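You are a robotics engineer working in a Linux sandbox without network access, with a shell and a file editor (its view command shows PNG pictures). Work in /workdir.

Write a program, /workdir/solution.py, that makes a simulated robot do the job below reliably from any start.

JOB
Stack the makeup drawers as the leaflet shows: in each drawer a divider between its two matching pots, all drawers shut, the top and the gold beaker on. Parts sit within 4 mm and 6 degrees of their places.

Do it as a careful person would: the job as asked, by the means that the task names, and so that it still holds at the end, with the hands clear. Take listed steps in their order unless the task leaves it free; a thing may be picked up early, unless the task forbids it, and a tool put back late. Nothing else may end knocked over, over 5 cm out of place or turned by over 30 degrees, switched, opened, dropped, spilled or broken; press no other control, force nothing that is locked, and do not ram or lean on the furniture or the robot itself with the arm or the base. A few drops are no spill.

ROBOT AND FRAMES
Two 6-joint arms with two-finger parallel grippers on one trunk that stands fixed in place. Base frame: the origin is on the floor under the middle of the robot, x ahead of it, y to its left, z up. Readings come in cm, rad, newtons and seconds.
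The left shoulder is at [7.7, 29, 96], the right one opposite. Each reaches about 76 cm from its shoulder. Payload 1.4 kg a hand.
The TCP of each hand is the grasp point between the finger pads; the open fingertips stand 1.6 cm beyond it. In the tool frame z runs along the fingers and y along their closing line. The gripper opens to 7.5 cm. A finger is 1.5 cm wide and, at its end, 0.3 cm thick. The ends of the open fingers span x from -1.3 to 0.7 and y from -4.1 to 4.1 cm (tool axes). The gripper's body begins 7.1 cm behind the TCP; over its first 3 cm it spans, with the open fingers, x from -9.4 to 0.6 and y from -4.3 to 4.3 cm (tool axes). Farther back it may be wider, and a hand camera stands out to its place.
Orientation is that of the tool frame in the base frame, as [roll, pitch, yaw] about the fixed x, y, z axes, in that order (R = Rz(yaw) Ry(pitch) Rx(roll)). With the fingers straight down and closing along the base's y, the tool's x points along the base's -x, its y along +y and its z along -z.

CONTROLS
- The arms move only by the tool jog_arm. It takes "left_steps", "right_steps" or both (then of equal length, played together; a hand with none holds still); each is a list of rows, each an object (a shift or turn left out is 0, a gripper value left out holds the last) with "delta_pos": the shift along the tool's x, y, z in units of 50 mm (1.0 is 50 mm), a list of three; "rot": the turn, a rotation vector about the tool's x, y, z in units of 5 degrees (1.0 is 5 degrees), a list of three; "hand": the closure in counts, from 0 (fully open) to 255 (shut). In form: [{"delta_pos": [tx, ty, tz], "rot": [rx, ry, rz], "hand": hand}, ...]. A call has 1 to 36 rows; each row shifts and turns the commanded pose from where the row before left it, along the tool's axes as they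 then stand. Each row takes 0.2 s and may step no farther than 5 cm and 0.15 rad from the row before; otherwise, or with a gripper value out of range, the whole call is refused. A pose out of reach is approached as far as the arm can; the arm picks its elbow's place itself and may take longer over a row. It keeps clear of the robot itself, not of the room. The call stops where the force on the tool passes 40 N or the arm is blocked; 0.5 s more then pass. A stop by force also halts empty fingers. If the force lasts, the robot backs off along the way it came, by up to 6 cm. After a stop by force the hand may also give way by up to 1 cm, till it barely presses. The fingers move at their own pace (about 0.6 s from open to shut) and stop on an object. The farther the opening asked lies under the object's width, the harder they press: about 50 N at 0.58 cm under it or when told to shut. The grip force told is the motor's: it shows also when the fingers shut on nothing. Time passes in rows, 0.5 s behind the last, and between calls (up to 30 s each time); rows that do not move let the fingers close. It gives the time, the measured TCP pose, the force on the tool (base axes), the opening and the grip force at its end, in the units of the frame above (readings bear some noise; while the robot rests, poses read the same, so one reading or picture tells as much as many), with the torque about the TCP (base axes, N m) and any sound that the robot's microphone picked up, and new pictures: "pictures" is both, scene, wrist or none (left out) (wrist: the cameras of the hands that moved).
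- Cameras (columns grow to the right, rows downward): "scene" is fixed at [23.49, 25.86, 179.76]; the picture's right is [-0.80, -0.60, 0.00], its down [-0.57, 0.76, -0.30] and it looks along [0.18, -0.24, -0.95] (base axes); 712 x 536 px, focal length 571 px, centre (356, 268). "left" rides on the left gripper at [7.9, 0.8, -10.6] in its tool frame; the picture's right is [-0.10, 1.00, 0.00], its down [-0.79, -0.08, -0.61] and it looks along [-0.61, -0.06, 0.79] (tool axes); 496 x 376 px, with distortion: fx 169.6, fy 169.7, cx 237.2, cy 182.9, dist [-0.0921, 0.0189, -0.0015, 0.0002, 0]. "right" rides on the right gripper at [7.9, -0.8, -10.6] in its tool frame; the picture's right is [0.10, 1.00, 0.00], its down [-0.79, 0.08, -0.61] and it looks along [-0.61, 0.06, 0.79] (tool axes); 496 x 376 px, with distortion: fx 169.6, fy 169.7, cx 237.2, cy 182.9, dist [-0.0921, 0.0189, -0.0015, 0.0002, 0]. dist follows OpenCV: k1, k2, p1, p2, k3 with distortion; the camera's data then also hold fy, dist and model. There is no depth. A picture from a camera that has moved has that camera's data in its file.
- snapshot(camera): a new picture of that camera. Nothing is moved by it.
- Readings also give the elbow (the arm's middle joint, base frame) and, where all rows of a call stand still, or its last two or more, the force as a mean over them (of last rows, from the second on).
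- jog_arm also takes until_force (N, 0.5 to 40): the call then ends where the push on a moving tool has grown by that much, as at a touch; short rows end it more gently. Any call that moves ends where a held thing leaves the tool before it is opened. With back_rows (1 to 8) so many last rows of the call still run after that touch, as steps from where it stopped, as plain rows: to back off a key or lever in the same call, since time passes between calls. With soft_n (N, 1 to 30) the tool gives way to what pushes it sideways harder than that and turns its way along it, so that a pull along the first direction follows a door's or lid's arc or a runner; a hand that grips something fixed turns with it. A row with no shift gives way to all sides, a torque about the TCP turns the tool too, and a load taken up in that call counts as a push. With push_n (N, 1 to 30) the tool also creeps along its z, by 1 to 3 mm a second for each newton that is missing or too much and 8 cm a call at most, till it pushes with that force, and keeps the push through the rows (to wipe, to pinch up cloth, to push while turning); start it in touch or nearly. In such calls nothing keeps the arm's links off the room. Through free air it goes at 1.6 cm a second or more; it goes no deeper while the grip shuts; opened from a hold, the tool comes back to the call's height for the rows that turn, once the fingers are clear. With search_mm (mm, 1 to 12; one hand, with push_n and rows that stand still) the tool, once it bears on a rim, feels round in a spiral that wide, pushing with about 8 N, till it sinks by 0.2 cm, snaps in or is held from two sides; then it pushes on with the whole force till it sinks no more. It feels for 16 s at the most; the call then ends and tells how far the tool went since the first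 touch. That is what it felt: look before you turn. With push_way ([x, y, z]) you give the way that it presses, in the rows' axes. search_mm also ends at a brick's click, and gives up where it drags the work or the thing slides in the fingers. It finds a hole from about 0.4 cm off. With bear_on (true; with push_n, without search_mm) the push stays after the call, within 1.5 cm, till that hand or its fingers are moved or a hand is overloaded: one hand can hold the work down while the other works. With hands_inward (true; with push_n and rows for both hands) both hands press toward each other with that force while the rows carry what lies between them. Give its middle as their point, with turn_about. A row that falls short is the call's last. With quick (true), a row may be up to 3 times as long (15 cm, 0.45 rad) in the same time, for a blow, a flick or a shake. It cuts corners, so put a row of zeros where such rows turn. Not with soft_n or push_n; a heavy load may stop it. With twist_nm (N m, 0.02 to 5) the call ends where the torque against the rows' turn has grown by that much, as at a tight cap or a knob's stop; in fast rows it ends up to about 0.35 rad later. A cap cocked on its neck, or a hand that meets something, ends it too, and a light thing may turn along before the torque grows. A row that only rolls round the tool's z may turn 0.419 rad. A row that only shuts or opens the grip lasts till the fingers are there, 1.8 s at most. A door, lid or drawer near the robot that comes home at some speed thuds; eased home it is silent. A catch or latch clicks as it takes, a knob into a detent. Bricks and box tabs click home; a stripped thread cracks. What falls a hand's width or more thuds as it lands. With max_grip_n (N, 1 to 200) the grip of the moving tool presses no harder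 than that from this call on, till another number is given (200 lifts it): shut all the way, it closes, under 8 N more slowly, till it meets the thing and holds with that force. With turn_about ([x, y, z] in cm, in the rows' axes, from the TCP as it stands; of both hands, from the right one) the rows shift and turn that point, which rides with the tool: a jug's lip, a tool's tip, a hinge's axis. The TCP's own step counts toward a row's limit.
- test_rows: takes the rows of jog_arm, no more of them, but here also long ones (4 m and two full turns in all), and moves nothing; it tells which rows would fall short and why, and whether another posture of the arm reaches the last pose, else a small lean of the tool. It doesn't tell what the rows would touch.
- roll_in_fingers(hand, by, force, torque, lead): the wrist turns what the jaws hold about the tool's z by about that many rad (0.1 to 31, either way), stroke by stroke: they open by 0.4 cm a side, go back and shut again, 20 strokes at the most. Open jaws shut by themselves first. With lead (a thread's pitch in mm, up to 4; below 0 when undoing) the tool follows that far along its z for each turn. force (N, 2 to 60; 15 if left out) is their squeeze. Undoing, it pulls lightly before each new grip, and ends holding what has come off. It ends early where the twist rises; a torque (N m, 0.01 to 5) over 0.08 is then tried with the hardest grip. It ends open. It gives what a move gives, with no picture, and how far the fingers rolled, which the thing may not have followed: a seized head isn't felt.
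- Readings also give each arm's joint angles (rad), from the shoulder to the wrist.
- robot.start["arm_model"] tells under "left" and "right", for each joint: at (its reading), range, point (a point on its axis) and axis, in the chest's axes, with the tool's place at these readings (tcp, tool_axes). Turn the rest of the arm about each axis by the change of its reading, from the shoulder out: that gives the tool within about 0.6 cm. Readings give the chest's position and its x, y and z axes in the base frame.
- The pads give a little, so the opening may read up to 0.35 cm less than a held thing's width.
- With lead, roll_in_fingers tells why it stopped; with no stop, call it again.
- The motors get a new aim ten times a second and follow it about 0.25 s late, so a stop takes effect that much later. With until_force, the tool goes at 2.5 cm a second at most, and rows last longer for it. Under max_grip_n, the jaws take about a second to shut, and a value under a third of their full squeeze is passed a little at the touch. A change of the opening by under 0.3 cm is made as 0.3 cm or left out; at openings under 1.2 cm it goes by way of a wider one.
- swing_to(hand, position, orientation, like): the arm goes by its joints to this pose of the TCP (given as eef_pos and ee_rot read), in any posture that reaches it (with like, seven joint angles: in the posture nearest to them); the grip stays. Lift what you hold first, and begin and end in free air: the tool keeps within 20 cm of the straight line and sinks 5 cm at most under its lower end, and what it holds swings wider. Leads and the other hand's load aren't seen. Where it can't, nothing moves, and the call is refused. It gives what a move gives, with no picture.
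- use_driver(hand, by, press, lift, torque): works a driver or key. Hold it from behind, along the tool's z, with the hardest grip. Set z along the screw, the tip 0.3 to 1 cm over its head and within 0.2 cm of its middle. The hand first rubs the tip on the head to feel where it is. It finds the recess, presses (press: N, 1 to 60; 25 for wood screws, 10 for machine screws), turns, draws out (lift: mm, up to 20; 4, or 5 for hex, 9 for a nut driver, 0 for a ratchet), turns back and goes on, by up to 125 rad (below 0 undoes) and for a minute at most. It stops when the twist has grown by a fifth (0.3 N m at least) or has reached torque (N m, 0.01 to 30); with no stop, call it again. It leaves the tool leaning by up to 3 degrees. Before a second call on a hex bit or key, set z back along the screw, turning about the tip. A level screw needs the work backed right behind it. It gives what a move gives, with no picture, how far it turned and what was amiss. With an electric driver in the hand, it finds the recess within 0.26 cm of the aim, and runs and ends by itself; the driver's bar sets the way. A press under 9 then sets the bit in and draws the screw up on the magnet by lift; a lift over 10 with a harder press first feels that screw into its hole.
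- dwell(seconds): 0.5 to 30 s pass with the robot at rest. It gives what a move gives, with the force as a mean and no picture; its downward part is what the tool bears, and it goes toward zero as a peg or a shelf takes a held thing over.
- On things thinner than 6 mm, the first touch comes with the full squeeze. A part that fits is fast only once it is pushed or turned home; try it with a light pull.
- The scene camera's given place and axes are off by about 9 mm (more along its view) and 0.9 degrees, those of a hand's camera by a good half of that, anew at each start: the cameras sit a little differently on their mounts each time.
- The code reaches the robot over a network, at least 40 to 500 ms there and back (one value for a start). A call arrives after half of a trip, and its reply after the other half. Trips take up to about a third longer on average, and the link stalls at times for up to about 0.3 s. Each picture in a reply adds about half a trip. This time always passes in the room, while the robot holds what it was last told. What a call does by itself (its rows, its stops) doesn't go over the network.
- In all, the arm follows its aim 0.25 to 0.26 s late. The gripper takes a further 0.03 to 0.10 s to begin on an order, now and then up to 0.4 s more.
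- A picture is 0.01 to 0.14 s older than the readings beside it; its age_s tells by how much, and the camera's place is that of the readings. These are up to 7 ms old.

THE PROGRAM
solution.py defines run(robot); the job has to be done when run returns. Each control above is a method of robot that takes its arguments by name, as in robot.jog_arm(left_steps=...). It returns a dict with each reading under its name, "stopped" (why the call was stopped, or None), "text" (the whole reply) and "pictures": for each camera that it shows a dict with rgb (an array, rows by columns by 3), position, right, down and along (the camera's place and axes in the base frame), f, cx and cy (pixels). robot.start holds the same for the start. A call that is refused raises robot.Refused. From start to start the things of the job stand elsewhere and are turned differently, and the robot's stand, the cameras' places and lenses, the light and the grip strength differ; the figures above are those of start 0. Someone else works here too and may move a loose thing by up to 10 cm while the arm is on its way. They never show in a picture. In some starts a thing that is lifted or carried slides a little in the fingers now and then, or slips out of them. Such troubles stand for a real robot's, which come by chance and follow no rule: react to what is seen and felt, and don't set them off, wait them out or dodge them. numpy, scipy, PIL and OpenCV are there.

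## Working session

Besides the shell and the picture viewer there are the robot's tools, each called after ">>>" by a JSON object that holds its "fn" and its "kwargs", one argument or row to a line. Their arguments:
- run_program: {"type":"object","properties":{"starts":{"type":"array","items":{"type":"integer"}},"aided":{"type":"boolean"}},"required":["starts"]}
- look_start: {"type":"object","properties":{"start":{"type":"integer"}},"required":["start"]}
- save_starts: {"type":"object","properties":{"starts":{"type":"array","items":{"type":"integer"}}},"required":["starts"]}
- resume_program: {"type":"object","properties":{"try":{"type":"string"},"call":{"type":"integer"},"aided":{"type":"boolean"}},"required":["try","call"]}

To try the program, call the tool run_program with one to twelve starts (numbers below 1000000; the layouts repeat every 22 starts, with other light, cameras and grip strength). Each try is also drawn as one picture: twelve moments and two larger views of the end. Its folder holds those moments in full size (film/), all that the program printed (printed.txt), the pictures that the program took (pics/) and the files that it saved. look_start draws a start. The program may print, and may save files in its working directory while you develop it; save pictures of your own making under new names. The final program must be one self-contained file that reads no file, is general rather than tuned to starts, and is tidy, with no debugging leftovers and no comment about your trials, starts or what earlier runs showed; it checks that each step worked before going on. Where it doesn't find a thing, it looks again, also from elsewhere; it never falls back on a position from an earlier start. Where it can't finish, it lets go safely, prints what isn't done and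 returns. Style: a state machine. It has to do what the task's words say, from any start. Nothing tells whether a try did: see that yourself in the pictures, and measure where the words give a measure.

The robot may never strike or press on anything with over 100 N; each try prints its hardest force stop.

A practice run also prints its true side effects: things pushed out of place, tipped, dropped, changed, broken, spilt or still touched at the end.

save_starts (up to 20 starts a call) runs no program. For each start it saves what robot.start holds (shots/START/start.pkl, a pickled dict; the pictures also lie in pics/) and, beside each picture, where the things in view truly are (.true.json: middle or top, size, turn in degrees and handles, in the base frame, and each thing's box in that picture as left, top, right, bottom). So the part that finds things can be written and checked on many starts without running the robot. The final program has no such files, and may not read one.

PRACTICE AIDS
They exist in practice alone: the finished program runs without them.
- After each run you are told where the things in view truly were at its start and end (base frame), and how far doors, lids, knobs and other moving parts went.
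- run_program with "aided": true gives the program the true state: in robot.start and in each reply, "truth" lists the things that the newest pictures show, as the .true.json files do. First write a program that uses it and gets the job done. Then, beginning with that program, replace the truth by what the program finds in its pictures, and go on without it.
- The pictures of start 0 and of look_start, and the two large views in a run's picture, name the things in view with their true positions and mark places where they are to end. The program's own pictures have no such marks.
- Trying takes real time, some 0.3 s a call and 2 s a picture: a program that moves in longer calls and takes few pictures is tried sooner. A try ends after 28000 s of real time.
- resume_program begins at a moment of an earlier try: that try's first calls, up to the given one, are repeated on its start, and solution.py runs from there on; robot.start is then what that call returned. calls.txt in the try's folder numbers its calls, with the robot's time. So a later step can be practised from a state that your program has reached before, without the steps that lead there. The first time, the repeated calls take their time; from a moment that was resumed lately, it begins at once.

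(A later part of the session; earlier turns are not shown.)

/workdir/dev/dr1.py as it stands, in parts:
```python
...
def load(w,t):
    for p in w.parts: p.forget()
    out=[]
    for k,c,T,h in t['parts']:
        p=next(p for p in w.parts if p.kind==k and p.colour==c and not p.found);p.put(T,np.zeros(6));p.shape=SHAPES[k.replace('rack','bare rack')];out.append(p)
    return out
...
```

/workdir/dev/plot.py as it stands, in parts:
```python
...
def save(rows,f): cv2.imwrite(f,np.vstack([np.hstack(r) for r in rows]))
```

```bash
cd /workdir; cat src/c_arm.py; cat src/e_plan.py
```

```text
# ---------------------------------------------------------------------------------- arms

FINGERS_DOWN = np.diag([-1.0, 1.0, -1.0])
FULL_OPENING = 7.5

# One finger as rings of corners from its tip back, with its pad in the plane y = 0.
FINGER = np.array([[(front, 0, z), (min(front, 0.55), thick, z), (back, 0.2, z), (back, 0, z)]
                   for z, front, back, thick in ((1.65, 0.4, -0.75, 0.2), (-1.35, 0.75, -3.1, 0.55),
                                                 (-5.1, 0.9, -5.6, 2.2))])
# Behind each finger the room up to the gripper's body is kept free as well.
FINGER_WEB = np.array([[(0, 0, 0), (0, 0, 0), (-back, thick, 0), (-back, 0, 0)]
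                       for back, thick in ((0, 0), (0.5, 0.2), (2.6, 1.8))])


def fingers(points, opening):
    """Points of one finger, placed on both fingers of the tool."""
    return np.stack([(points + Y * opening / 2) * (1, side, 1) for side in (-1, 1)])


def hand_points(opening):
    """Points on the fingers, the gripper's body and the camera, in the tool's frame."""
    along = np.r_[0:1:7j, 1.17:2:6j]
    rings = np.apply_along_axis(lambda values: np.interp(along, range(3), values), 0, FINGER + FINGER_WEB)
    across = np.linspace(0, 1, 5)[:, None, None, None]
    finger = (rings[:, :2] * (1 - across) + rings[:, :1:-1] * across).reshape(-1, 3)
    body = patch(np.r_[-9.4:0.9:9j], np.r_[-4.4:4.4:8j], -6.6)
    for z in (-8.5, -10.5, -13, -16):
        body += patch((-9.4, 0.9), np.r_[-4.4:4.4:6j], z) + patch((-7, -4.4, -2), (-4.4, 4.4), z)
    camera = [point for z in (-9.6, -12.8) for point in patch((3, 4.7, 6.4, 8.1, 9.8), (-1.6, 0, 1.6), z)]
    return np.vstack([*fingers(finger, opening), body, camera])


# The points behind the fingers lie far apart, so each stands for more room around it.
HAND_GIRTH = np.where(hand_points(0)[:, 2] < -6, 0.8, 0)


class Stopped(Exception):
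    """A move could not be made to its end."""


class Linkage:
    """Kinematics of one arm. Angles count from the posture with upright upper arm and fingers down."""

    AXES = np.array([Z, Y, Y, Y, X, Z])

    def __init__(self, start, side):
        model, joints = start['arm_model'][side], [0, 1, 3, 4, 5, 6]
        upright = np.array([0, 0, 1, 1, 1, 0]) * np.pi / 2
        chest = pose(np.array(start['chest axes']).T, start['chest position'])
        moved, points, signs = chest, [], []
        for joint, reading, own_axis in zip(joints, upright, self.AXES):
            point, axis = np.array(model['point'][joint]), np.array(model['axis'][joint])
            points.append(carry(moved, point[None])[0])
            signs.append(np.sign(moved[:3, :3] @ axis @ own_axis))
            rotation = spin(axis / length(axis), reading - model['at'][joint])
            moved = moved @ pose(rotation, point - rotation @ point)
        points[4] = points[5] = np.r_[points[5][:2], points[4][2]]
        self.foot = points[0]
        self.links = np.diff(points + [carry(moved, np.array([model['tcp']]))[0]], axis=0)
        self.limits = np.sort((np.array(model['range'])[joints] - upright[:, None]) * np.c_[signs])

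    def within_limits(self, angles, margin):
        return np.clip(angles, self.limits[:, 0] + margin + 0.12 * np.eye(6)[2], self.limits[:, 1] - margin)

    def forward(self, angles):
        """The tool's pose, and the twist that each joint gives it per rad."""
        T, twists = pose(place=self.foot), []
        for axis, rotation, link in zip(self.AXES, turn(self.AXES * np.c_[angles]), self.links):
            along = T[:3, :3] @ axis
            twists.append(np.r_[np.cross(T[:3, 3], along), along])
            T = T @ pose(rotation, rotation @ link)
        return T @ pose(FINGERS_DOWN), np.array(twists).T

    def solve(self, T):
        """Joint angles for tool poses, and how much farther the arm could stretch."""
        neck, upper, fore, hand, _, tool = self.links
        rotation = T[..., :3, :3] @ FINGERS_DOWN
        wrist = T[..., :3, 3] - rotation @ tool - self.foot
        heading = np.arctan2(wrist[..., 1], wrist[..., 0])
        cos, sin = np.cos(heading)[..., None], np.sin(heading)[..., None]
        ahead = cos * rotation[..., 0, :] + sin * rotation[..., 1, :]
        aside = cos * rotation[..., 1, :] - sin * rotation[..., 0, :]
        pitch = np.arctan2(ahead[..., 2], rotation[..., 2, 2])
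        out = length(wrist[..., :2]) - neck[0] - hand[2] * np.sin(pitch)
        up = wrist[..., 2] - neck[2] - hand[2] * np.cos(pitch)
        a, b, span = length(upper), length(fore), np.hypot(out, up)
        bend = np.arccos(np.clip((span ** 2 - a * a - b * b) / (2 * a * b), -1, 1))
        shoulder = np.arctan2(out, up) - np.arctan2(b * np.sin(bend), a + b * np.cos(bend))
        elbow = bend - np.arctan2(fore[0], fore[2])
        angles = np.stack([heading, shoulder, elbow, pitch - shoulder - elbow,
                           -np.arcsin(np.clip(aside[..., 2], -1, 1)),
                           np.arctan2(aside[..., 0], aside[..., 1])], -1)
        return angles, a + b - span


class Arm:
    """One arm: sends it rows, and tells where its tool and camera truly are."""

    USUAL_ANGLES = np.array([0, 0.55, -0.2, -0.55, 0, 0])
    USUAL_FRICTION = np.array([0.14, 0.4, 0.16, 0.17, 0.24, 0.16]) * DEG
    PLAY = 0.125 * DEG

    def __init__(self, robot, side, estimate):
        self.robot, self.side, self.estimate = robot, side, estimate
        self.linkage = Linkage(robot.start, side)
        # Joint errors are an offset, a gain and a ripple, plus a drift that changes with each move.
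        self.joint_slot = estimate.add(np.r_[2, 2, 2, 2.5, 2.5, 2.5, [1.2] * 6, [0.3] * 12] * DEG)
        self.drift_slot = estimate.add(np.full(6, 0.1 * DEG))
        self.foot_slot = estimate.add(spread(0.8, 0.5))
        self.mount_slot = estimate.add(spread(1.0, 0.4))
        self.reading = self.aim = self.pose_in(robot.start)
        self.angles = self.linkage.solve(self.reading)[0]
        self.opening = robot.start[side + '_width']
        self.mount = inverse(self.reading) @ View(robot.start['pictures'][side]).told
        self.lag = 0.0
        self.sag, self.friction = 0.25 * DEG * np.eye(6)[1], self.USUAL_FRICTION
        self.held = None

    def pose_in(self, reply):
        rotation = Rotation.from_euler('xyz', reply[self.side + '_ee_rot']).as_matrix()
        return pose(rotation, reply[self.side + '_eef_pos'])

    def joint_terms(self, angles):
        return np.stack([np.ones_like(angles), angles - self.USUAL_ANGLES, np.sin(2 * angles), np.cos(2 * angles)], -2)

    def joint_errors(self, angles):
        mean = self.estimate.mean
        smooth = (self.joint_terms(angles) * mean[self.joint_slot].reshape(4, 6)).sum(-2)
        return smooth + mean[self.drift_slot] + self.lag * np.eye(6)[0]

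    def foot_error(self):
        foot = pose(place=self.linkage.foot)
        return foot @ from_twist(self.estimate.mean[self.foot_slot]) @ inverse(foot)

    def locate(self):
        """The true pose of the tool, and its Jacobian in the filter."""
        T, twists = self.linkage.forward(self.angles + self.joint_errors(self.angles))
        by_term = np.hstack([twists * terms for terms in self.joint_terms(self.angles)])
        jacobian = self.estimate.jacobian(self.joint_slot, by_term)
        jacobian[:, self.drift_slot], jacobian[:, self.foot_slot] = twists, adjoint(pose(place=self.linkage.foot))
        return self.foot_error() @ T, jacobian

    @property
    def tool(self):
        return self.locate()[0]

    @property
    def borne(self):
        """Whether something holds the tool up above its commanded height."""
        return self.reading[2, 3] > self.aim[2, 3] + 1.0

    def camera(self):
        T, jacobian = self.locate()
        T = T @ self.mount @ from_twist(self.estimate.mean[self.mount_slot])
        jacobian[:, self.mount_slot] = adjoint(T)
        return T, jacobian

    def angles_for(self, goals):
        """What the joints read when the tool is truly at the goals, and the slack to the limits of reach."""
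        true, spare = self.linkage.solve(inverse(self.foot_error()) @ goals)
        angles = true - self.joint_errors(true - self.joint_errors(true))
        low, high = self.linkage.limits.T
        return angles, np.minimum(np.minimum(angles - low, high - angles).min(-1), spare / 12)

    def highest(self, goal, height, slack=0.0):
        """The goal raised by this height, or by as much of it as the arm can reach."""
        goals = raised(goal, np.linspace(0, height, 11))
        return goals[max(np.sum(self.angles_for(goals)[1] > slack) - 1, 0)]

    def nearest(self, goals):
        """The tool poses that the arm comes to where it is sent to the goals, with its joints inside their ranges."""
        angles = self.linkage.within_limits(self.angles_for(goals)[0], 0.03)
        return self.foot_error() @ [self.linkage.forward(row)[0] for row in angles + self.joint_errors(angles)]

    def take_in(self, reply):
        self.reading = self.pose_in(reply)
        self.opening = reply[self.side + '_width']
        angles = self.linkage.solve(self.reading)[0]
        keep = np.exp(-np.abs(angles - self.angles).sum() / 0.6)
        jitter = np.hypot([0.06, 0.04, 0.04, 0.05, 0.05, 0.08], 0.1 * (1 - keep)) * DEG
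        self.estimate.fade(self.drift_slot, 0.8 * keep, np.diag(jitter ** 2))
        self.lag = np.clip(self.lag - (angles[0] - self.angles[0]), -self.PLAY, self.PLAY)
        self.angles = angles

    def play(self, aims, opening=None, look=False, **options):
        """Runs through commanded poses, a row or more for each. Returns the last reply."""
        rows = []
        for far in list(aims) + [aims[-1]] * look:
            for aim in line(self.aim, far, 4.5, 0.14):
                twist = to_twist(inverse(self.aim) @ aim)
                rows.append({'delta_pos': (twist[:3] / 5).tolist(), 'rot': (twist[3:] / DEG / 5).tolist()})
                self.aim = aim
        if opening is not None:
            rows[0]['hand'] = int(round(255 * (1 - min(opening, FULL_OPENING) / FULL_OPENING)))
        while rows:
            now, rows = rows[:36], rows[36:]
            if look and not rows:
                options['pictures'] = 'wrist'
            reply = self.robot.jog_arm(**{self.side + '_steps': now}, **options)
            self.take_in(reply)
            if reply['stopped']:
                self.aim = self.reading
                raise Stopped(reply['stopped'])
            if 'out of reach' in reply['text']:
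                self.aim = self.linkage.forward(self.angles - self.sag)[0]
                raise Stopped('a row fell short')
        return reply

    def follow(self, goals, learn=0.35, **options):
        """Moves the tool through true poses, leading each joint by its sag, friction and play.

        In free air the given share of the miss at the end is learnt; in touch it should be 0.
        """
        angles, slack = self.angles_for(np.array(goals))
        if slack[-1] < -0.02 or slack.min() < -0.2:
            raise Stopped('out of reach')
        ways = np.tanh(np.diff(angles, axis=0, prepend=[self.angles]) * len(goals) / (0.1 * DEG))
        angles[:, 0] += np.abs(ways[:, 0]) * self.lag + ways[:, 0] * self.PLAY
        leads = self.linkage.within_limits(angles - self.sag + ways * self.friction, 0.01)
        reply = self.play([self.linkage.forward(row)[0] for row in leads], **options)
        if learn and self.tool[2, 3] > goals[-1][2, 3] + 1.3 and reply[self.side + '_contact_force'][2] > 7:
            raise Stopped('something is in the way')
        miss = np.clip(self.angles - angles[-1], -2.5 * DEG, 2.5 * DEG) * (not self.borne)
        self.sag = self.sag + learn * miss
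        self.friction = np.clip(self.friction - min(learn, 1 - learn) / 3 * miss * ways[-1],
                                0.6 * self.USUAL_FRICTION, 2 * self.USUAL_FRICTION)
        return reply

    def grip(self, opening, **options):
        return self.play([self.aim], opening=opening, **options)

# ---------------------------------------------------------------------------------- planning

def on_the_mat(xs, ys):
    """Poses on the mat (places x yaws)."""
    places = np.array(list(itertools.product(xs, ys, [MAT_TOP])))
    return pose(spin(Z, np.arange(0, 360, 15) * DEG), places[:, None])


def facing_down(place, yaw, tilt):
    """A tool pose with the fingers down, tilted away from the camera's side and turned, both in degrees."""
    return pose(spin(Z, yaw * DEG) @ spin(Y, -tilt * DEG) @ FINGERS_DOWN, place)


TILTS = np.array([-12, 0, 10, 19, 28, 37, 46, 55]) * DEG
WEDGE = 19 * DEG
PICK_LIFT = 5.5
SPOTS = on_the_mat(np.arange(28, 62, 2.5), np.arange(-45, 50, 2.5))
SITES = on_the_mat(np.arange(30, 56, 1.5), np.arange(-20, 22, 2))
LOOKOUTS = np.array([facing_down(place, yaw, tilt) for *place, yaw, tilt in itertools.product(
    range(26, 60, 6), range(-48, 49, 8), (91, 98), range(-50, 51, 25), (12, 30))])
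GLANCES = np.array(list(itertools.product(range(-12, 13, 4), range(-12, 13, 4), (2, 6))))


class Grips:
    """Ways to hold a kind of part: tool poses in the part's frame, each with its width and a cost.

    A hold is the point of the part's top that is gripped, the side that the camera is on in degrees,
    the width and the depth of the grip, and its cost. Each is tried with the tool tilted in its plane.
    """

    def __init__(self, kind, holds, squeeze):
        grips = []
        for (top, heading, width, depth, cost), tilt in itertools.product(holds, TILTS):
            rotation = spin(Z, heading * DEG - np.pi) @ spin(Y, -tilt) @ FINGERS_DOWN
            on_pad = np.array([-0.15, 0, 1.65]) - 0.6 * depth * np.array([np.sin(WEDGE), 0, np.cos(WEDGE)])
            tool = pose(rotation, top - 0.4 * depth * Z - rotation @ on_pad)
            if SHAPES[kind].depth_in(carry(tool, hand_points(width + 0.6)), 0.22).max() < 0:
                grips.append((tool, width, tilt, cost + ((tilt - 14 * DEG) / (22 * DEG)) ** 2))
        self.poses, self.widths, self.tilts, self.costs = map(np.array, zip(*grips))
        self.squeeze = squeeze


def frame_holds(top, side_cost):
    return ([((0, 3.95, top), heading, 0.6, 2.8, 0) for heading in (0, 180)]
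            + [((x, 3.95, top), heading, 0.6, 2.8, 2.5) for x, heading in ((3.5, 0), (-3.5, 180))]
            + [((x, y, top), heading, 1.2, 2.8, side_cost) for x in (-6.5, 6.5)
               for y, heading in ((0.4, 90), (-0.4, -90))])


def round_holds(top, width, depth):
    return [((0, 0, top), heading, width, depth, 0.3 + 0.3 * np.sin(heading * DEG)) for heading in range(0, 360, 15)]


GRIPS = {kind: Grips(kind, holds, squeeze) for kind, squeeze, holds in (
    ('base', 60, frame_holds(PLINTH + LEVEL, 1.5)),
    ('frame', 45, frame_holds(LEVEL, 0.3)),
    ('drawer', 40, [((x, y, 3.6), heading, 0.26, 2.3, 0.7 * ((x > 0) == (heading == 0)))
                    for x in (-2.7, 2.7) for y in (-3.75, 3.75) for heading in (0, 180)]
     + [((x, 0, 3.6), heading, 0.26, 2.3, 0.3) for x in (-5.65, 5.65) for heading in (90, -90)]),
< truncated lines 292-365 >
...elf.origin = None
        self.grip, self.width, self.squeeze = grips.poses[grip], grips.widths[grip], grips.squeeze


def cheapest(costs, count):
    """The indices of the least of the finite costs, in rising order."""
    order = np.argsort(costs, axis=None)[:min(count, np.isfinite(costs).sum())]
    return list(zip(*np.unravel_index(order, costs.shape)))


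def crowding(points, obstacles):
    """The cost of what is in the way of a hand with these points."""
    obstacles = [(shape, T) for shape, T in obstacles if length(T[:2, 3] - points[0, :2]) < 26]
    if overlap(points, obstacles, HAND_GIRTH + 0.15) > 0:
        return np.inf
    return 1.5 * sum(overlap(points, obstacles, HAND_GIRTH + margin) > -0.3 for margin in (0.5, 1.0))


def gap(shape, T, other_shape, other):
    """The free room between the outline of a shape, at one or many poses, and that of another."""
    rooms = []
    for relative, own, far in ((inverse(other) @ T, other_shape, shape), (inverse(T) @ other, shape, other_shape)):
        rooms.append(np.abs(relative[..., :2, 3]) - own.size[:2] - np.abs(relative[..., :2, :2]) @ far.size[:2])
    return np.max(rooms, axis=(0, -1))


class Planner:
    """Chooses the tower's site, the arm and grip for each part, and paths over what is on the table."""

    def __init__(self, world, steps):
        self.world, self.steps, self.site = world, steps, None
        self.blocked_spots, self.failed_picks = [], {arm: [] for arm in world.arms}
        self.seat_costs = {step: self.seat_cost(step) for step in steps}

    def seat_cost(self, step):
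        """The grips' costs, infinite where the hand would meet the tower at the part's seat."""
        grips, stand = GRIPS[step.kind], shift(z=MAT_TOP)
        tower = [(SHAPES[earlier.kind], stand @ earlier.in_tower) for earlier in self.steps[:self.steps.index(step)]]
        points = np.array([carry(stand @ step.in_tower @ grip, hand_points(width + 0.9))
                           for grip, width in zip(grips.poses, grips.widths)])
        # A camera that looks nearly level judges the distance to the seat poorly.
        poor_sight = 2 * np.square(np.clip(grips.tilts / DEG - 37, 0, None) / 9) * bool(step.support)
        return (grips.costs + poor_sight + np.where(overlap(points, tower, HAND_GIRTH + 0.3) < -0.15, 0, np.inf)
                + 1.0 * (overlap(points, tower, HAND_GIRTH + 0.6) > -0.3))

    def shun(self, step, grip):
        """Makes a grip with which a part would not go in, and those like it, costlier for that step."""
        unlike = length([to_twist(T) / spread(2, 10) for T in inverse(grip) @ GRIPS[step.kind].poses])
        self.seat_costs[step] += 4 * np.exp(-unlike ** 2 / 2)

    def obstacles(self, skip):
        return [(part.shape, part.pose) for part in self.world.known() if part is not skip]

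    @staticmethod
    def reach_cost(arm, tools, lift):
        slack = np.minimum(arm.angles_for(tools)[1], arm.angles_for(raised(tools, lift))[1])
        return np.where(slack > 0.06, np.square(np.clip(0.3 - slack, 0, None) / 0.16), np.inf)

    def pick_costs(self, arm, part, T, careful=True):
        """For each grip, what it costs to take the part from the pose T, and which of its like turns is best."""
        grips, angles = GRIPS[part.kind], np.arange(part.shape.turns) * 2 * np.pi / part.shape.turns
        tools = T @ pose(spin(Z, angles))[:, None] @ grips.poses
        costs = self.reach_cost(arm, tools, PICK_LIFT) + 0.15 * arm.angles_for(tools)[0][..., 5] ** 2
        if careful:
            others, worked_out = self.obstacles(part), {}
            for index in zip(*np.nonzero(np.isfinite(costs))):
                key = tuple(tools[index][:3].round(2).ravel() + 0.0)
                if key not in worked_out:
                    points = carry(tools[index], hand_points(self.opening(part, grips.widths[index[1]])))
                    clear = overlap(points, [(part.shape, T)], 0.1) <= 0
                    worked_out[key] = crowding(points, others) if clear else np.inf
                costs[index] += worked_out[key]
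            for tool in self.failed_picks[arm]:
                costs += 5 * ((length((tools - tool)[..., :3, 3]) < 4) & (tools[..., :3, 0] @ tool[:3, 0] > 0.94))
        return costs.min(0), angles[costs.argmin(0)]

    def opening(self, part, width):
        """How far the fingers open around a part: less inside the tower than on the mat."""
        return min(width + (1.1 if part.holder is self.world.base else 1.6), FULL_OPENING)

    def place_costs(self, arm, step, goals):
        costs = np.full(goals.shape[:-2] + self.seat_costs[step].shape, np.inf)
        usable = np.isfinite(self.seat_costs[step])
        tools = goals[..., None, :, :] @ GRIPS[step.kind].poses[usable]
        costs[..., usable] = self.reach_cost(arm, tools, step.hover) + self.seat_costs[step][usable]
        return costs

    def room_at(self, part, spots):
        """The room that is left around a part at each of these poses; less than none off the mat."""
        taken = self.obstacles(part) + self.blocked_spots
        if self.site is not None and part is not self.world.base:
            taken.append((SHAPES['base'], self.site))
        room = np.min([gap(part.shape, spots, shape, T) for shape, T in taken], axis=0)
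        return np.where(self.world.on_mat(part.shape, spots, 0.8), room, -1)

    def rough_cost(self, steps, parts, sites):
        """The least cost of sharing out like parts among their seats, for each site of the tower."""
        costs = {}
        for step in steps:
            places = {arm: self.place_costs(arm, step, sites @ step.in_tower) for arm in self.world.arms}
            indirect = [place.min(-1) + 1.5 * step.put_down_cost for place in places.values()]
            for part in parts:
                direct = [(place + self.pick_costs(arm, part, part.pose, not step.support)[0]).min(-1)
                          for arm, place in places.items()]
                costs[step, part] = np.min(direct + indirect, axis=0)
        return np.min([sum(costs[pair] for pair in zip(steps, order)) for order in itertools.permutations(parts)], 0)

    def choose_site(self):
        """Puts the tower where all its parts can be brought at the least cost."""
        room = self.room_at(self.world.base, SITES)
        sites, room = SITES[room > 1.2], room[room > 1.2]
        total = 0.7 * np.clip(6 - room, 0, None) ** 2 + 3 * (1 + sites[:, 1, 0])
        for name in dict.fromkeys(step.name for step in self.steps):
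            hopeful = total < total.min(initial=np.inf) + 25
            total, sites = total[hopeful], sites[hopeful]
            total = total + self.rough_cost([step for step in self.steps if step.name == name],
                                            [part for part in self.world.known() if part.name == name], sites)
        if np.isfinite(total).any():
            self.site = sites[total.argmin()]
        return self.site is not None

    def goal(self, step):
        return step.support.part.pose @ step.seat if step.support else self.site

    def transfer(self, step, parts):
        """The cheapest way to bring one of these parts to its seat, or to where it can be gripped anew."""
        places = {arm: self.place_costs(arm, step, self.goal(step)) for arm in self.world.arms}
        picks = {(arm, part): self.pick_costs(arm, part, part.pose) for arm in self.world.arms for part in parts}
        plans = []
        for (arm, part), (pick, relabels) in picks.items():
            grip = (pick + places[arm]).argmin()
            plans.append(Transfer((pick + places[arm])[grip], arm, part, grip, relabels[grip]))
        if min(plan.cost for plan in plans) > step.put_down_cost + 2:
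            plans += [self.put_down(step, arm, part, *pick, places) for (arm, part), pick in picks.items()
                      if np.isfinite(pick[0]).any()]
        later = [other for other in self.steps if other.name == step.name and other is not step and not other.done]
        rest = {part: self.rough_cost(later, [other for other in parts if other is not part], self.world.base.pose)
                for part in parts}
        best = min(plans, key=lambda plan: plan.cost + min(rest[plan.part], 99))
        return best if np.isfinite(best.cost) else None

    def put_down(self, step, arm, part, pick, relabels, places):
        """The best spot on the mat from which a second grip can take the part on."""
        grips = GRIPS[part.kind]
        spots, room = SPOTS, self.room_at(part, SPOTS)
        free = room > 1.2

        def best_grip(hand, costs):
            usable = np.argsort(costs)[:min(24, np.isfinite(costs).sum())]
            total = np.full(room.shape + costs.shape, np.inf)
            reach = self.reach_cost(hand, spots[free][:, None] @ grips.poses[usable], PICK_LIFT)
            total[(*(index[:, None] for index in np.nonzero(free)), usable)] = reach + costs[usable]
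            return total.min(-1), total.argmin(-1)

        first, grip = best_grip(arm, pick + grips.costs)
        second = np.min([best_grip(hand, costs)[0] for hand, costs in places.items()], axis=0)
        second = np.tile(second.reshape(len(spots), part.shape.turns, -1).min(1), part.shape.turns)
        way = length(spots[..., :2, 3] - part.pose[:2, 3])
        total = step.put_down_cost + first + second + 0.3 * np.clip(5 - room, 0, None) ** 2 + 0.02 * way
        best = Transfer(np.inf, arm, part, 0, 0)
        for index in cheapest(total, 200):
            if total[index] > best.cost - 1:
                break
            spot, chosen = spots[index], grip[index]
            points = carry(spot @ grips.poses[chosen], hand_points(grips.widths[chosen] + 1.1))
            cost = total[index] + crowding(points, self.obstacles(part))
            if cost < best.cost:
                cost += min((self.pick_costs(hand, part, spot)[0] + costs).min() for hand, costs in places.items())
                cost -= second[index]
            if cost < best.cost:
                best = Transfer(cost, arm, part, chosen, relabels[chosen], spot)
        return best

    def can_seat(self, arm, step):
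        """Whether the arm can bring its load to the seat, the way it lies in the fingers now."""
        tool = self.goal(step) @ inverse(arm.held.relative)
        tower = [(done.part.shape, done.part.pose) for done in self.steps if done.done]
        return (min(arm.angles_for(raised(tool, np.array([0, step.hover])))[1]) > 0.02
                and overlap(carry(tool, hand_points(arm.opening + 0.5)), tower, HAND_GIRTH) < 0.1)

    def spot_for_load(self, arm, origin):
        """A near and free spot on the mat where an arm can set down what it took from the origin."""
        spots = np.vstack([SPOTS.reshape(-1, 4, 4), [pose(spin(Z, yaw_of(origin)), (*origin[:2, 3], MAT_TOP))]])
        room, tools = self.room_at(arm.held, spots), spots @ inverse(arm.held.relative)
        cost = (self.reach_cost(arm, tools, PICK_LIFT) + np.where(room > 0.3, 10 * (room < 1.2), np.inf)
                + 0.3 * np.clip(5 - room, 0, None) ** 2 + 0.05 * length(spots[:, :2, 3] - arm.held.pose[:2, 3]))
        options, points = cheapest(cost, 300), hand_points(arm.opening + 1.1)
        for index in options:
            cost[index] += crowding(carry(tools[index], points), self.obstacles(arm.held))
        best = min(options, key=cost.__getitem__, default=None)
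        return spots[best] if best and np.isfinite(cost[best]) else None

    def lookout(self, points, weights, visited):
        """The arm and the new tool pose that show these points best from near, and which of them they show."""
        costs, shown = [], []
        for arm in self.world.arms:
            local = carry(inverse(LOOKOUTS @ arm.mount), points)
            aside, down, ahead = np.abs(local[..., 0]), local[..., 1], local[..., 2]
            past_fingers = down < ahead * np.where(aside > 0.55 * ahead, 0.3, -0.25)
            shown.append(past_fingers * (aside < 1.1 * ahead) * (down > -0.9 * ahead)
                         * np.clip((NEAR - 2 - length(local)) / 8, 0, 1))
            places = LOOKOUTS[:, :3, 3]
            been = (length(places[:, None] - np.reshape(visited, (-1, 3))) < 8).any(1)
            costs.append(0.1 * self.reach_cost(arm, LOOKOUTS, 0) + 0.004 * length(places - arm.tool[:3, 3])
                         + np.where(been | ~shown[-1].any(1), np.inf, -shown[-1] @ weights))
        for side, index in cheapest(np.array(costs), 400):
            if overlap(carry(LOOKOUTS[index], hand_points(FULL_OPENING)), self.obstacles(None), 3) < -4:
                return self.world.arms[side], LOOKOUTS[index], shown[side][index] > 0
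        return None

    def glance(self, arm, view, hover, visited):
        """A new tool pose near one over the tower, from which the camera sees much of it past the load."""
        goals, load = pose(hover[:3, :3], hover[:3, 3] + GLANCES), arm.held
        mount = inverse(arm.tool) @ arm.camera()[0]
        frame = [step.part for step in self.steps if step.done and step.kind in ('base', 'frame', 'top')][-1]
        points = carry(inverse(goals @ mount) @ frame.pose, frame.shape.points)
        to_load = inverse(load.relative) @ mount
        hidden = load.shape.hides(carry(to_load, points).reshape(-1, 3), to_load[:3, 3], 0.4).reshape(len(goals), -1)
        shown = (view.shows(points) & ~hidden).mean(1)
        been = (length(goals[:, None, :3, 3] - np.reshape(visited, (-1, 3))) < 5).any(1)
        cost = np.where(been | (arm.angles_for(goals)[1] < 0.04), np.inf, 0.02 * length(GLANCES) - np.sqrt(shown))
        return goals[cost.argmin()] if np.isfinite(cost).any() else None

    def path(self, arm, goal, clearance=1.8):
        """Tool poses from where an arm is to a goal, carrying its load just over all that lies between."""
        start = arm.tool
        first, last = arm.linkage.solve(start)[0], arm.linkage.solve(goal)[0]
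        count = int(max(np.abs(last - first).max() / 0.1, length(goal[:3, 3] - start[:3, 3]) / 2.2)) + 1
        ramp = np.r_[0, 0.1, 0.4, 0.9:count + 0.1, count + 0.4, count + 0.7, count + 0.8]
        shares = ramp / ramp[-1]
        tools = np.array([arm.linkage.forward(first + (last - first) * share)[0] for share in shares])
        tools[:, 2, 3] = start[2, 3] + (goal[2, 3] - start[2, 3]) * shares
        points = hand_points(arm.opening)
        if arm.held:
            points = np.vstack([points, carry(arm.held.relative, arm.held.shape.underside)])
            clearance += arm.held.shape.sway
        way = np.r_[0, np.cumsum(length(np.diff(carry(tools, points[::20]), axis=0)).max(-1))]
        slopes = 0.8 * np.clip(np.abs(way - way[:, None]) - 4.5, 0, None)
        for _ in range(2):
            needed = overlap(carry(tools, points), self.obstacles(arm.held), 1.2) + clearance
            tools = arm.nearest(raised(tools, np.clip((needed - slopes).max(1), 0, None)))
        return line(start, tools[0], 1.0) + list(tools) + line(tools[-1], goal, 1.0)
```

```bash
cd /workdir; tail -60 runs/034_start4407/log.txt | cut -c1-220; ls runs/033_start4407; sed -n 1,5p runs/033_start4407/calls.txt; wc -l runs/033_start4407/calls.txt
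```

```text
APPROACH blue drawer at 6 cm left at [42.24 12.09 74.82] lean 0 yaw -92 grip [ 2.02 -3.75  2.81] tilt 19 cost 0.2 spot None
 #105 approac l w1.73 Fz0 off0.1 T@g -0.4 0.3 55.3/-0.2 0.1 -0.1 | dr*64
 #106 approac l w1.73 Fz1 off0.4 T@g -0.3 0.0 34.2/0.1 -0.0 0.0 | dr*63
 #107 grasp l w1.73 Fz1 off0.3 T@g -0.1 -0.4 -0.4/0.1 0.0 0.1 | dr*57
 #109 lift l w0.27 Fz-2 off-0.5 P@g -194.6 23.5 -30.4/-0.8 0.0 14.0 hand -0.8 -0.0 -1.0/0.2 -0.3 -0.2 TRUE -195.0 24.5 -30.5 14 t1 | dr*53
 #110 bring l w0.27 Fz0 off0.0 P@g 0.5 -3.8 87.4/-0.5 -0.1 -0.1 hand -0.8 -0.0 -1.0/0.5 -0.3 -0.2 TRUE 0.0 -4.3 89.5 0 t0 | dr*51 fr57
 #111 line_up l w0.27 Fz-1 off-0.4 P@g 2.8 -5.5 53.4/-0.2 -4.3 -0.4 TRUE 1.5 -6.0 54.5 0 t4 | dr*51 fr47
 #112 line_up l w0.27 Fz-0 off-0.4 P@g 2.2 -4.0 52.7/-0.1 -5.0 -0.1 TRUE 0.3 -5.3 53.5 0 t5 | dr*52 fr50
 #113 enter l w0.27 Fz0 off0.2 P@g 0.4 -3.9 29.1/-0.2 -1.0 -0.1 TRUE 0.3 -5.3 29.5 0 t1 | dr*54 fr38
 #114 seat l w0.27 Fz3 off0.6 P@g 0.8 -3.8 0.7/-0.1 -0.5 -0.1 TRUE 0.1 -5.3 0.5 1 t1 | fr29 dr*64
 #115 slide_s l w0.27 Fz2 off0.1 P@g 0.5 0.2 1.1/-0.1 -0.5 0.1 TRUE 0.8 0.1 1.5 1 t1 | fr32 dr*64
 #117 release l w1.36 Fz-1 off-0.4 P@g 0.6 0.1 0.1/-0.7 -0.3 0.3 TRUE 0.8 0.1 0.5 1 t0 | fr65 dr*57
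APPROACH white divider at 7 cm right at [ 43.87 -22.96  75.18] lean 0 yaw -92 grip [ 0.   -0.58  3.11] tilt 10 cost 0.0 spot None
 #119 approac r w2.14 Fz-0 off-0.4 T@g 3.5 0.3 53.9/-0.0 0.2 0.5 | di*46
 #120 approac r w2.14 Fz1 off-0.0 T@g 1.7 1.2 33.7/0.0 -0.2 0.0 | di*46
 #121 grasp r w2.14 Fz1 off-0.0 T@g 0.1 0.7 -0.4/-0.1 0.2 -0.1 | di*38
 #123 lift r w0.34 Fz-1 off-0.8 P@g 139.2 134.1 -30.3/0.2 -1.1 12.2 hand -0.9 0.1 -1.3/0.4 -1.1 0.2 TRUE 140.3 132.1 -29.3 12 t1 | di*47
 #124 bring r w0.34 Fz1 off-0.1 P@g -0.5 0.9 73.5/0.3 0.3 -0.2 hand -1.0 0.2 -1.3/0.4 -1.4 0.2 TRUE 0.0 0.2 73.7 -1 t1 | di*50 dr46
 #125 line_up r w0.34 Fz1 off-0.0 P@g 0.7 0.3 42.2/-3.7 -0.0 -0.2 TRUE 1.0 0.5 42.7 -1 t5 | dr43 di*45
 #126 line_up r w0.34 Fz0 off-0.2 P@g 0.2 -0.3 40.5/-3.7 0.2 -0.0 TRUE 0.0 0.2 41.7 -0 t5 | dr45 di*46
 #127 enter r w0.34 Fz-1 off-0.2 P@g -0.3 1.2 19.2/-0.2 -0.0 0.4 TRUE 0.2 -0.7 19.7 -0 t1 | dr53 di*43
 #128 enter r w0.34 Fz1 off-0.2 P@g 0.2 1.2 6.9/-0.1 -0.0 0.1 TRUE 0.1 -0.7 7.7 1 t1 | dr54 di*41
 #129 seat r w0.34 Fz3 off0.3 P@g 0.1 1.6 0.6/-0.0 -0.1 0.2 TRUE -0.1 0.2 1.7 1 t1 | dr55
 #131 release r w1.53 Fz-1 off-0.8 P@g 0.1 1.2 0.5/0.3 -0.3 -0.1 TRUE -0.1 0.2 0.7 1 t0 | dr47 di*47
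APPROACH blue pot at 7 cm right at [ 34.17 -20.71  74.77] lean 0 yaw -178 grip [0.58 0.   2.71] tilt 10 cost 0.3 spot None
 #132 approac r w5.44 Fz2 off-0.2 T@g -1.3 -0.1 54.2/0.1 0.1 -0.5 | dr43 po*62 be33
 #133 approac r w5.44 Fz1 off-0.2 T@g 0.1 0.1 33.9/-0.1 0.1 0.2 | dr47 po*64
 #134 grasp r w5.44 Fz2 off-0.2 T@g -1.2 -0.1 0.2/-0.1 0.2 0.3 | po*63 dr57 di32
 #136 lift r w3.71 Fz-1 off-0.7 P@g 173.3 33.5 -32.2/0.2 0.1 -72.9 hand -0.2 0.1 -1.4/0.0 -0.4 -0.0 TRUE 172.9 33.7 -31.3 -80 t0 | po*62 dr47
 #137 bring r w3.71 Fz-1 off-0.3 P@g 2.7 0.3 66.8/-0.2 -0.3 -0.2 hand -0.2 0.1 -1.3/0.0 -0.3 -0.0 TRUE 3.0 -0.4 67.7 -7 t0 | po*60 dr58
 #138 line_up r w3.71 Fz0 off-0.2 P@g -0.1 0.1 41.3/-0.0 0.1 0.2 TRUE 0.1 -1.2 42.7 -7 t0 | dr54 po*61
 #139 enter r w3.71 Fz1 off-0.2 P@g -1.2 0.6 20.2/0.0 0.2 0.2 TRUE -0.2 -0.2 21.7 -7 t0 | dr48 po*62
 #140 seat r w3.71 Fz1 off-0.3 P@g -0.4 0.2 3.8/-0.1 -0.2 0.1 TRUE -0.2 -0.2 5.7 -7 t0 | dr50 po*58
 #141 seat r w3.71 Fz0 off-0.2 P@g -1.3 0.5 0.0/0.2 -0.1 0.0 TRUE -1.2 -0.5 1.7 -7 t0 | dr50 po*63
 #143 release r w4.93 Fz-3 off-0.9 P@g -0.7 0.7 0.0/0.3 -0.4 -0.0 TRUE -0.2 -0.2 0.7 -7 t0 | dr55 po*61
APPROACH blue pot at 7 cm right at [ 27.53 -35.53  74.79] lean 0 yaw -179 grip [0.58 0.   2.71] tilt 10 cost 0.3 spot None
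 #144 approac r w5.41 Fz0 off-0.4 T@g -1.0 -0.4 54.9/0.3 -0.0 -0.2 | po*64 di34
 #145 approac r w5.41 Fz-0 off-0.2 T@g 1.1 -0.3 33.2/-0.2 -0.1 -0.2 | po*65 ra30 di14
 #146 grasp r w5.41 Fz0 off-0.2 T@g -1.2 -1.4 -0.8/-0.1 -0.1 0.4 | po*62
 #148 lift r w3.74 Fz-3 off-0.5 P@g 274.9 6.0 -31.5/-0.2 0.2 -74.1 hand 0.2 0.2 -1.2/-0.0 -0.1 -0.0 TRUE 274.4 8.0 -30.3 13 t0 | po*61
 #149 bring r w3.74 Fz-1 off-0.3 P@g 1.3 1.1 66.5/-0.1 0.0 0.1 hand 0.3 0.2 -1.3/0.1 -0.3 -0.1 TRUE 1.9 1.2 68.7 87 t0 | po*58 dr54 di21
 #150 line_up r w3.74 Fz-0 off-0.2 P@g 0.3 1.5 41.7/0.1 0.1 0.1 TRUE 0.9 1.0 43.7 87 t0 | po*53 dr50
 #151 line_up r w3.74 Fz1 off-0.3 P@g -0.3 0.6 41.6/0.2 0.1 0.1 TRUE 0.2 -0.2 43.7 87 t0 | po*54 dr49
 #152 enter r w3.74 Fz0 off-0.3 P@g -0.4 0.1 19.2/-0.2 -0.3 0.1 TRUE 0.2 -0.2 20.7 87 t0 | dr48 po*56
 #153 seat r w3.74 Fz0 off-0.4 P@g -0.4 -0.1 2.8/-0.2 -0.5 -0.1 TRUE 0.2 -0.2 3.7 87 t0 | dr40 po*70
 #154 seat r w3.74 Fz2 off-0.3 P@g -0.0 0.8 -0.3/0.1 -0.2 -0.1 TRUE 0.9 1.0 1.7 87 t0 | dr37 po*57
 #156 release r w4.93 Fz-2 off-0.9 P@g 0.4 1.0 -0.3/0.1 -0.6 -0.1 TRUE 0.9 1.0 0.7 87 t0 | dr52 po*57
APPROACH wood frame at 10 cm left at [53.91 11.78 74.8 ] lean 0 yaw -92 grip [-6.5  -1.1   3.42] tilt 10 cost 0.3 spot None
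 #158 approac l w2.75 Fz0 off0.4 T@g -2.1 -2.5 52.7/-0.2 0.2 0.4 | fr*53
 #159 approac l w2.75 Fz2 off0.5 T@g -0.7 -1.0 32.0/0.2 -0.1 0.1 | fr*56
 #160 grasp l w2.75 Fz1 off0.5 T@g 0.7 -1.0 -3.1/0.0 0.0 -0.0 | fr*58
 #161 grasp l w2.75 Fz-1 off-0.2 T@g 0.5 -0.8 -0.2/-0.1 -0.0 -0.0 | fr*59
 #163 lift l w1.16 Fz-2 off-0.9 P@g -219.8 134.2 -73.8/-1.3 -0.0 13.7 hand -0.3 0.1 -0.3/-0.1 0.1 -0.3 TRUE -220.1 133.6 -74.0 14 t1 | fr*52
 #164 bring l w1.16 Fz0 off-0.0 P@g 0.1 0.4 52.8/0.3 0.5 0.0 hand -0.3 0.1 -0.3/-0.1 0.2 -0.3 TRUE 1.0 0.3 53.0 0 t1 | fr*49 fr47
 #165 line_up l w1.16 Fz0 off0.0 P@g 0.7 -0.8 16.5/0.1 0.2 0.1 TRUE 2.2 -0.4 17.0 0 t1 | fr*49 fr44 dr34
 #166 line_up l w1.16 Fz-1 off0.0 P@g 0.7 -0.4 11.1/0.2 0.2 0.0 TRUE 2.2 -0.4 11.0 0 t1 | fr*48 fr40
 #167 line_up l w1.16 Fz-3 off-0.2 P@g -0.3 -0.4 11.5/-0.0 -0.0 0.1 TRUE 1.0 0.3 11.0 0 t0 | fr*47 fr42
 #168 enter l w1.16 Fz3 off0.5 P@g -0.1 0.0 -0.2/-0.1 0.1 0.1 TRUE 1.0 0.3 0.0 0 t0 | fr*50 fr38 dr32
 #170 release l w2.24 Fz-1 off-0.4 P@g -0.4 -0.5 -0.2/-0.3 0.4 0.2 TRUE 1.0 0.3 0.0 0 t0 | fr*57 fr52
end cpu 53 site (array([34.5, -6. ]), -105)
calls.txt
film
film.png
pics
printed.txt
solution.py
1 9.2 s jog_arm
2 13.7 s jog_arm
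3 14.2 s snapshot
4 23.4 s jog_arm
5 30.1 s jog_arm
219 runs/033_start4407/calls.txt
```

```bash
cd /workdir; ls runs/033_start4407/pics | grep json | sed -n '140,200p' | tr '\n' ' '; echo; cat $(ls runs/033_start4407/pics/*.json | sed -n 150p); sed -n '150,219p' runs/033_start4407/calls.txt | tr '\n' ';'
```

```text
208_right.json 209_right.json 210_right.json 211_right.json 213_right.json 214_right.json 216_right.json 217_right.json 219_right.json 220_right.json 221_right.json 222_right.json 223_right.json 224_right.json 226_right.json 229_left.json 230_left.json 231_left.json 232_left.json 233_left.json 234_left.json 235_left.json 236_left.json 237_left.json 238_left.json 239_left.json 240_left.json 241_left.json 242_left.json 244_left.json 245_left.json 246_left.json 247_left.json 248_left.json 249_left.json 250_left.json 251_left.json 252_left.json 253_left.json 254_left.json 256_left.json 259_left.json 261_scene.json 262_left.json 
{"position": [32.26, -17.97, 97.45], "right": [-0.9857, -0.1678, -0.0164], "down": [-0.1281, 0.6825, 0.7196], "along": [-0.1096, 0.7114, -0.6942], "f": 169.6, "cx": 237.2, "cy": 182.9, "fy": 169.7, "dist": [-0.0921, 0.0189, -0.0015, 0.0002, 0], "model": "radial", "age_s": 0.121}150 540.5 s jog_arm;151 542.9 s jog_arm;152 548.4 s jog_arm;153 551.3 s jog_arm;154 552.9 s jog_arm;155 560.4 s jog_arm;156 563.0 s jog_arm;157 565.3 s jog_arm;158 566.9 s jog_arm;159 569.6 s jog_arm;160 575.0 s jog_arm;161 576.8 s jog_arm;162 579.5 s jog_arm;163 581.9 s jog_arm;164 584.4 s jog_arm;165 590.1 s jog_arm;166 592.6 s jog_arm;167 594.1 s jog_arm;168 600.0 s jog_arm;169 602.2 s jog_arm;170 603.7 s jog_arm;171 605.8 s jog_arm;172 607.2 s jog_arm;173 609.9 s jog_arm;174 616.1 s jog_arm;175 618.1 s jog_arm;176 620.7 s jog_arm;177 622.8 s jog_arm;178 625.3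 s jog_arm;179 630.9 s jog_arm;180 633.4 s jog_arm;181 639.5 s jog_arm;182 641.7 s jog_arm;183 644.0 s jog_arm;184 645.5 s jog_arm;185 648.2 s jog_arm;186 654.4 s jog_arm;187 660.6 s jog_arm;188 662.6 s jog_arm;189 664.2 s jog_arm;190 665.9 s jog_arm;191 667.5 s jog_arm;192 670.6 s jog_arm;193 672.3 s jog_arm;194 674.2 s jog_arm;195 677.2 s jog_arm;196 681.4 s jog_arm;197 683.5 s jog_arm;198 686.1 s jog_arm;199 687.7 s jog_arm;200 689.2 s jog_arm;201 692.2 s jog_arm;202 697.0 s jog_arm;203 699.0 s jog_arm;204 700.5 s jog_arm;205 701.9 s jog_arm;206 703.4 s jog_arm;207 706.1 s jog_arm;208 707.8 s jog_arm;209 709.2 s jog_arm;210 712.1 s jog_arm;211 718.3 s jog_arm;212 720.1 s jog_arm;213 721.9 s jog_arm;214 728.7 s jog_arm;215 731.4 s jog_arm;216 734.5 s jog_arm;217 734.7 s snapshot;218 741.3 s jog_arm;219 747.1 s jog_arm;
```

```bash
cd /workdir; cat > /tmp/p.py <<'E'
import json,glob,numpy as np
from scipy.spatial.transform import Rotation as R
ax=np.array([[-0.10, 1.00, 0.00],[-0.79, -0.08, -0.61],[-0.61, -0.06, 0.79]]).T
u,s,v=np.linalg.svd(ax); ax=u@v
for n in range(229,263):
    f=glob.glob(f'runs/033_start4407/pics/{n:03d}_left.json')
    if not f: continue
    d=json.load(open(f[0])); C=np.array([d['right'],d['down'],d['along']]).T
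    Rt=C@ax.T; p=np.array(d['position'])-Rt@np.array([7.9,.8,-10.6])
    print(n,p.round(2),R.from_matrix(Rt@np.diag([-1,1,-1.])).as_euler('xyz',degrees=True).round(1))
E
python /tmp/p.py
```

```text
229 [53.59 17.78 85.02] [ -0.8 -13.6   2.6]
230 [53.72 18.1  83.16] [ -1.  -13.8   2.7]
231 [53.82 18.02 83.34] [ -1.3 -14.8   2.9]
232 [53.94 17.98 83.58] [ -1.4 -15.    2.9]
233 [54.07 18.01 83.69] [ -1.5 -15.2   2.9]
234 [53.83 18.11 79.57] [ -1.1 -14.2   2.8]
235 [53.97 18.04 79.93] [ -1.3 -14.5   2.7]
236 [53.98 18.04 80.  ] [ -1.3 -14.5   2.8]
237 [54.62 17.62 85.39] [ -1.2 -14.7   2.5]
238 [52.91  4.51 85.49] [ -4.  -23.5   3.7]
239 [52.79  4.99 83.05] [ -3.6 -23.1   4. ]
240 [52.58  4.64 79.75] [ -3.5 -23.    3.5]
241 [52.64  4.69 79.72] [ -3.8 -22.9   3.7]
242 [52.7   4.82 79.7 ] [ -3.3 -23.    3.6]
244 [52.61  4.79 84.68] [ -3.5 -23.4   3.6]
245 [53.12 18.07 85.27] [ -6.3 -40.9   5.5]
246 [52.99 17.8  83.11] [ -5.8 -40.6   4.9]
247 [52.96 17.93 82.93] [ -5.7 -40.5   5.2]
248 [53.   18.01 82.94] [ -5.7 -40.5   5.3]
249 [52.99 18.14 82.9 ] [ -5.7 -40.5   5.3]
250 [53.05 17.9  79.78] [ -5.8 -40.7   5.1]
251 [52.95 18.09 79.64] [ -5.8 -40.5   5.3]
252 [52.91 17.98 79.63] [ -5.8 -40.5   5.2]
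253 [53.01 17.74 84.44] [ -7.2 -40.2   5.7]
254 [58.14 12.28 84.35] [ -0.1 -36.6 -88.5]
256 [57.96 11.8  84.18] [ -1.7 -36.  -85.2]
259 [22.82 37.58 95.57] [ -3.8 -17.4  24.7]
262 [49.7  24.06 92.  ] [ -3.4 -15.8  55.5]
```

```bash
cd /workdir; cat > /tmp/m.py <<'E'
from PIL import Image
ns=[229,231,233,234,235,236]
ims=[Image.open(f'runs/033_start4407/pics/{n}_left.png').convert('RGB') for n in ns]
W,H=ims[0].size
M=Image.new('RGB',(W*3,H*2))
for i,im in enumerate(ims): M.paste(im,((i%3)*W,(i//3)*H))
M.save('tmp/s.png')
E
python /tmp/m.py
```

```text
(no output)
```

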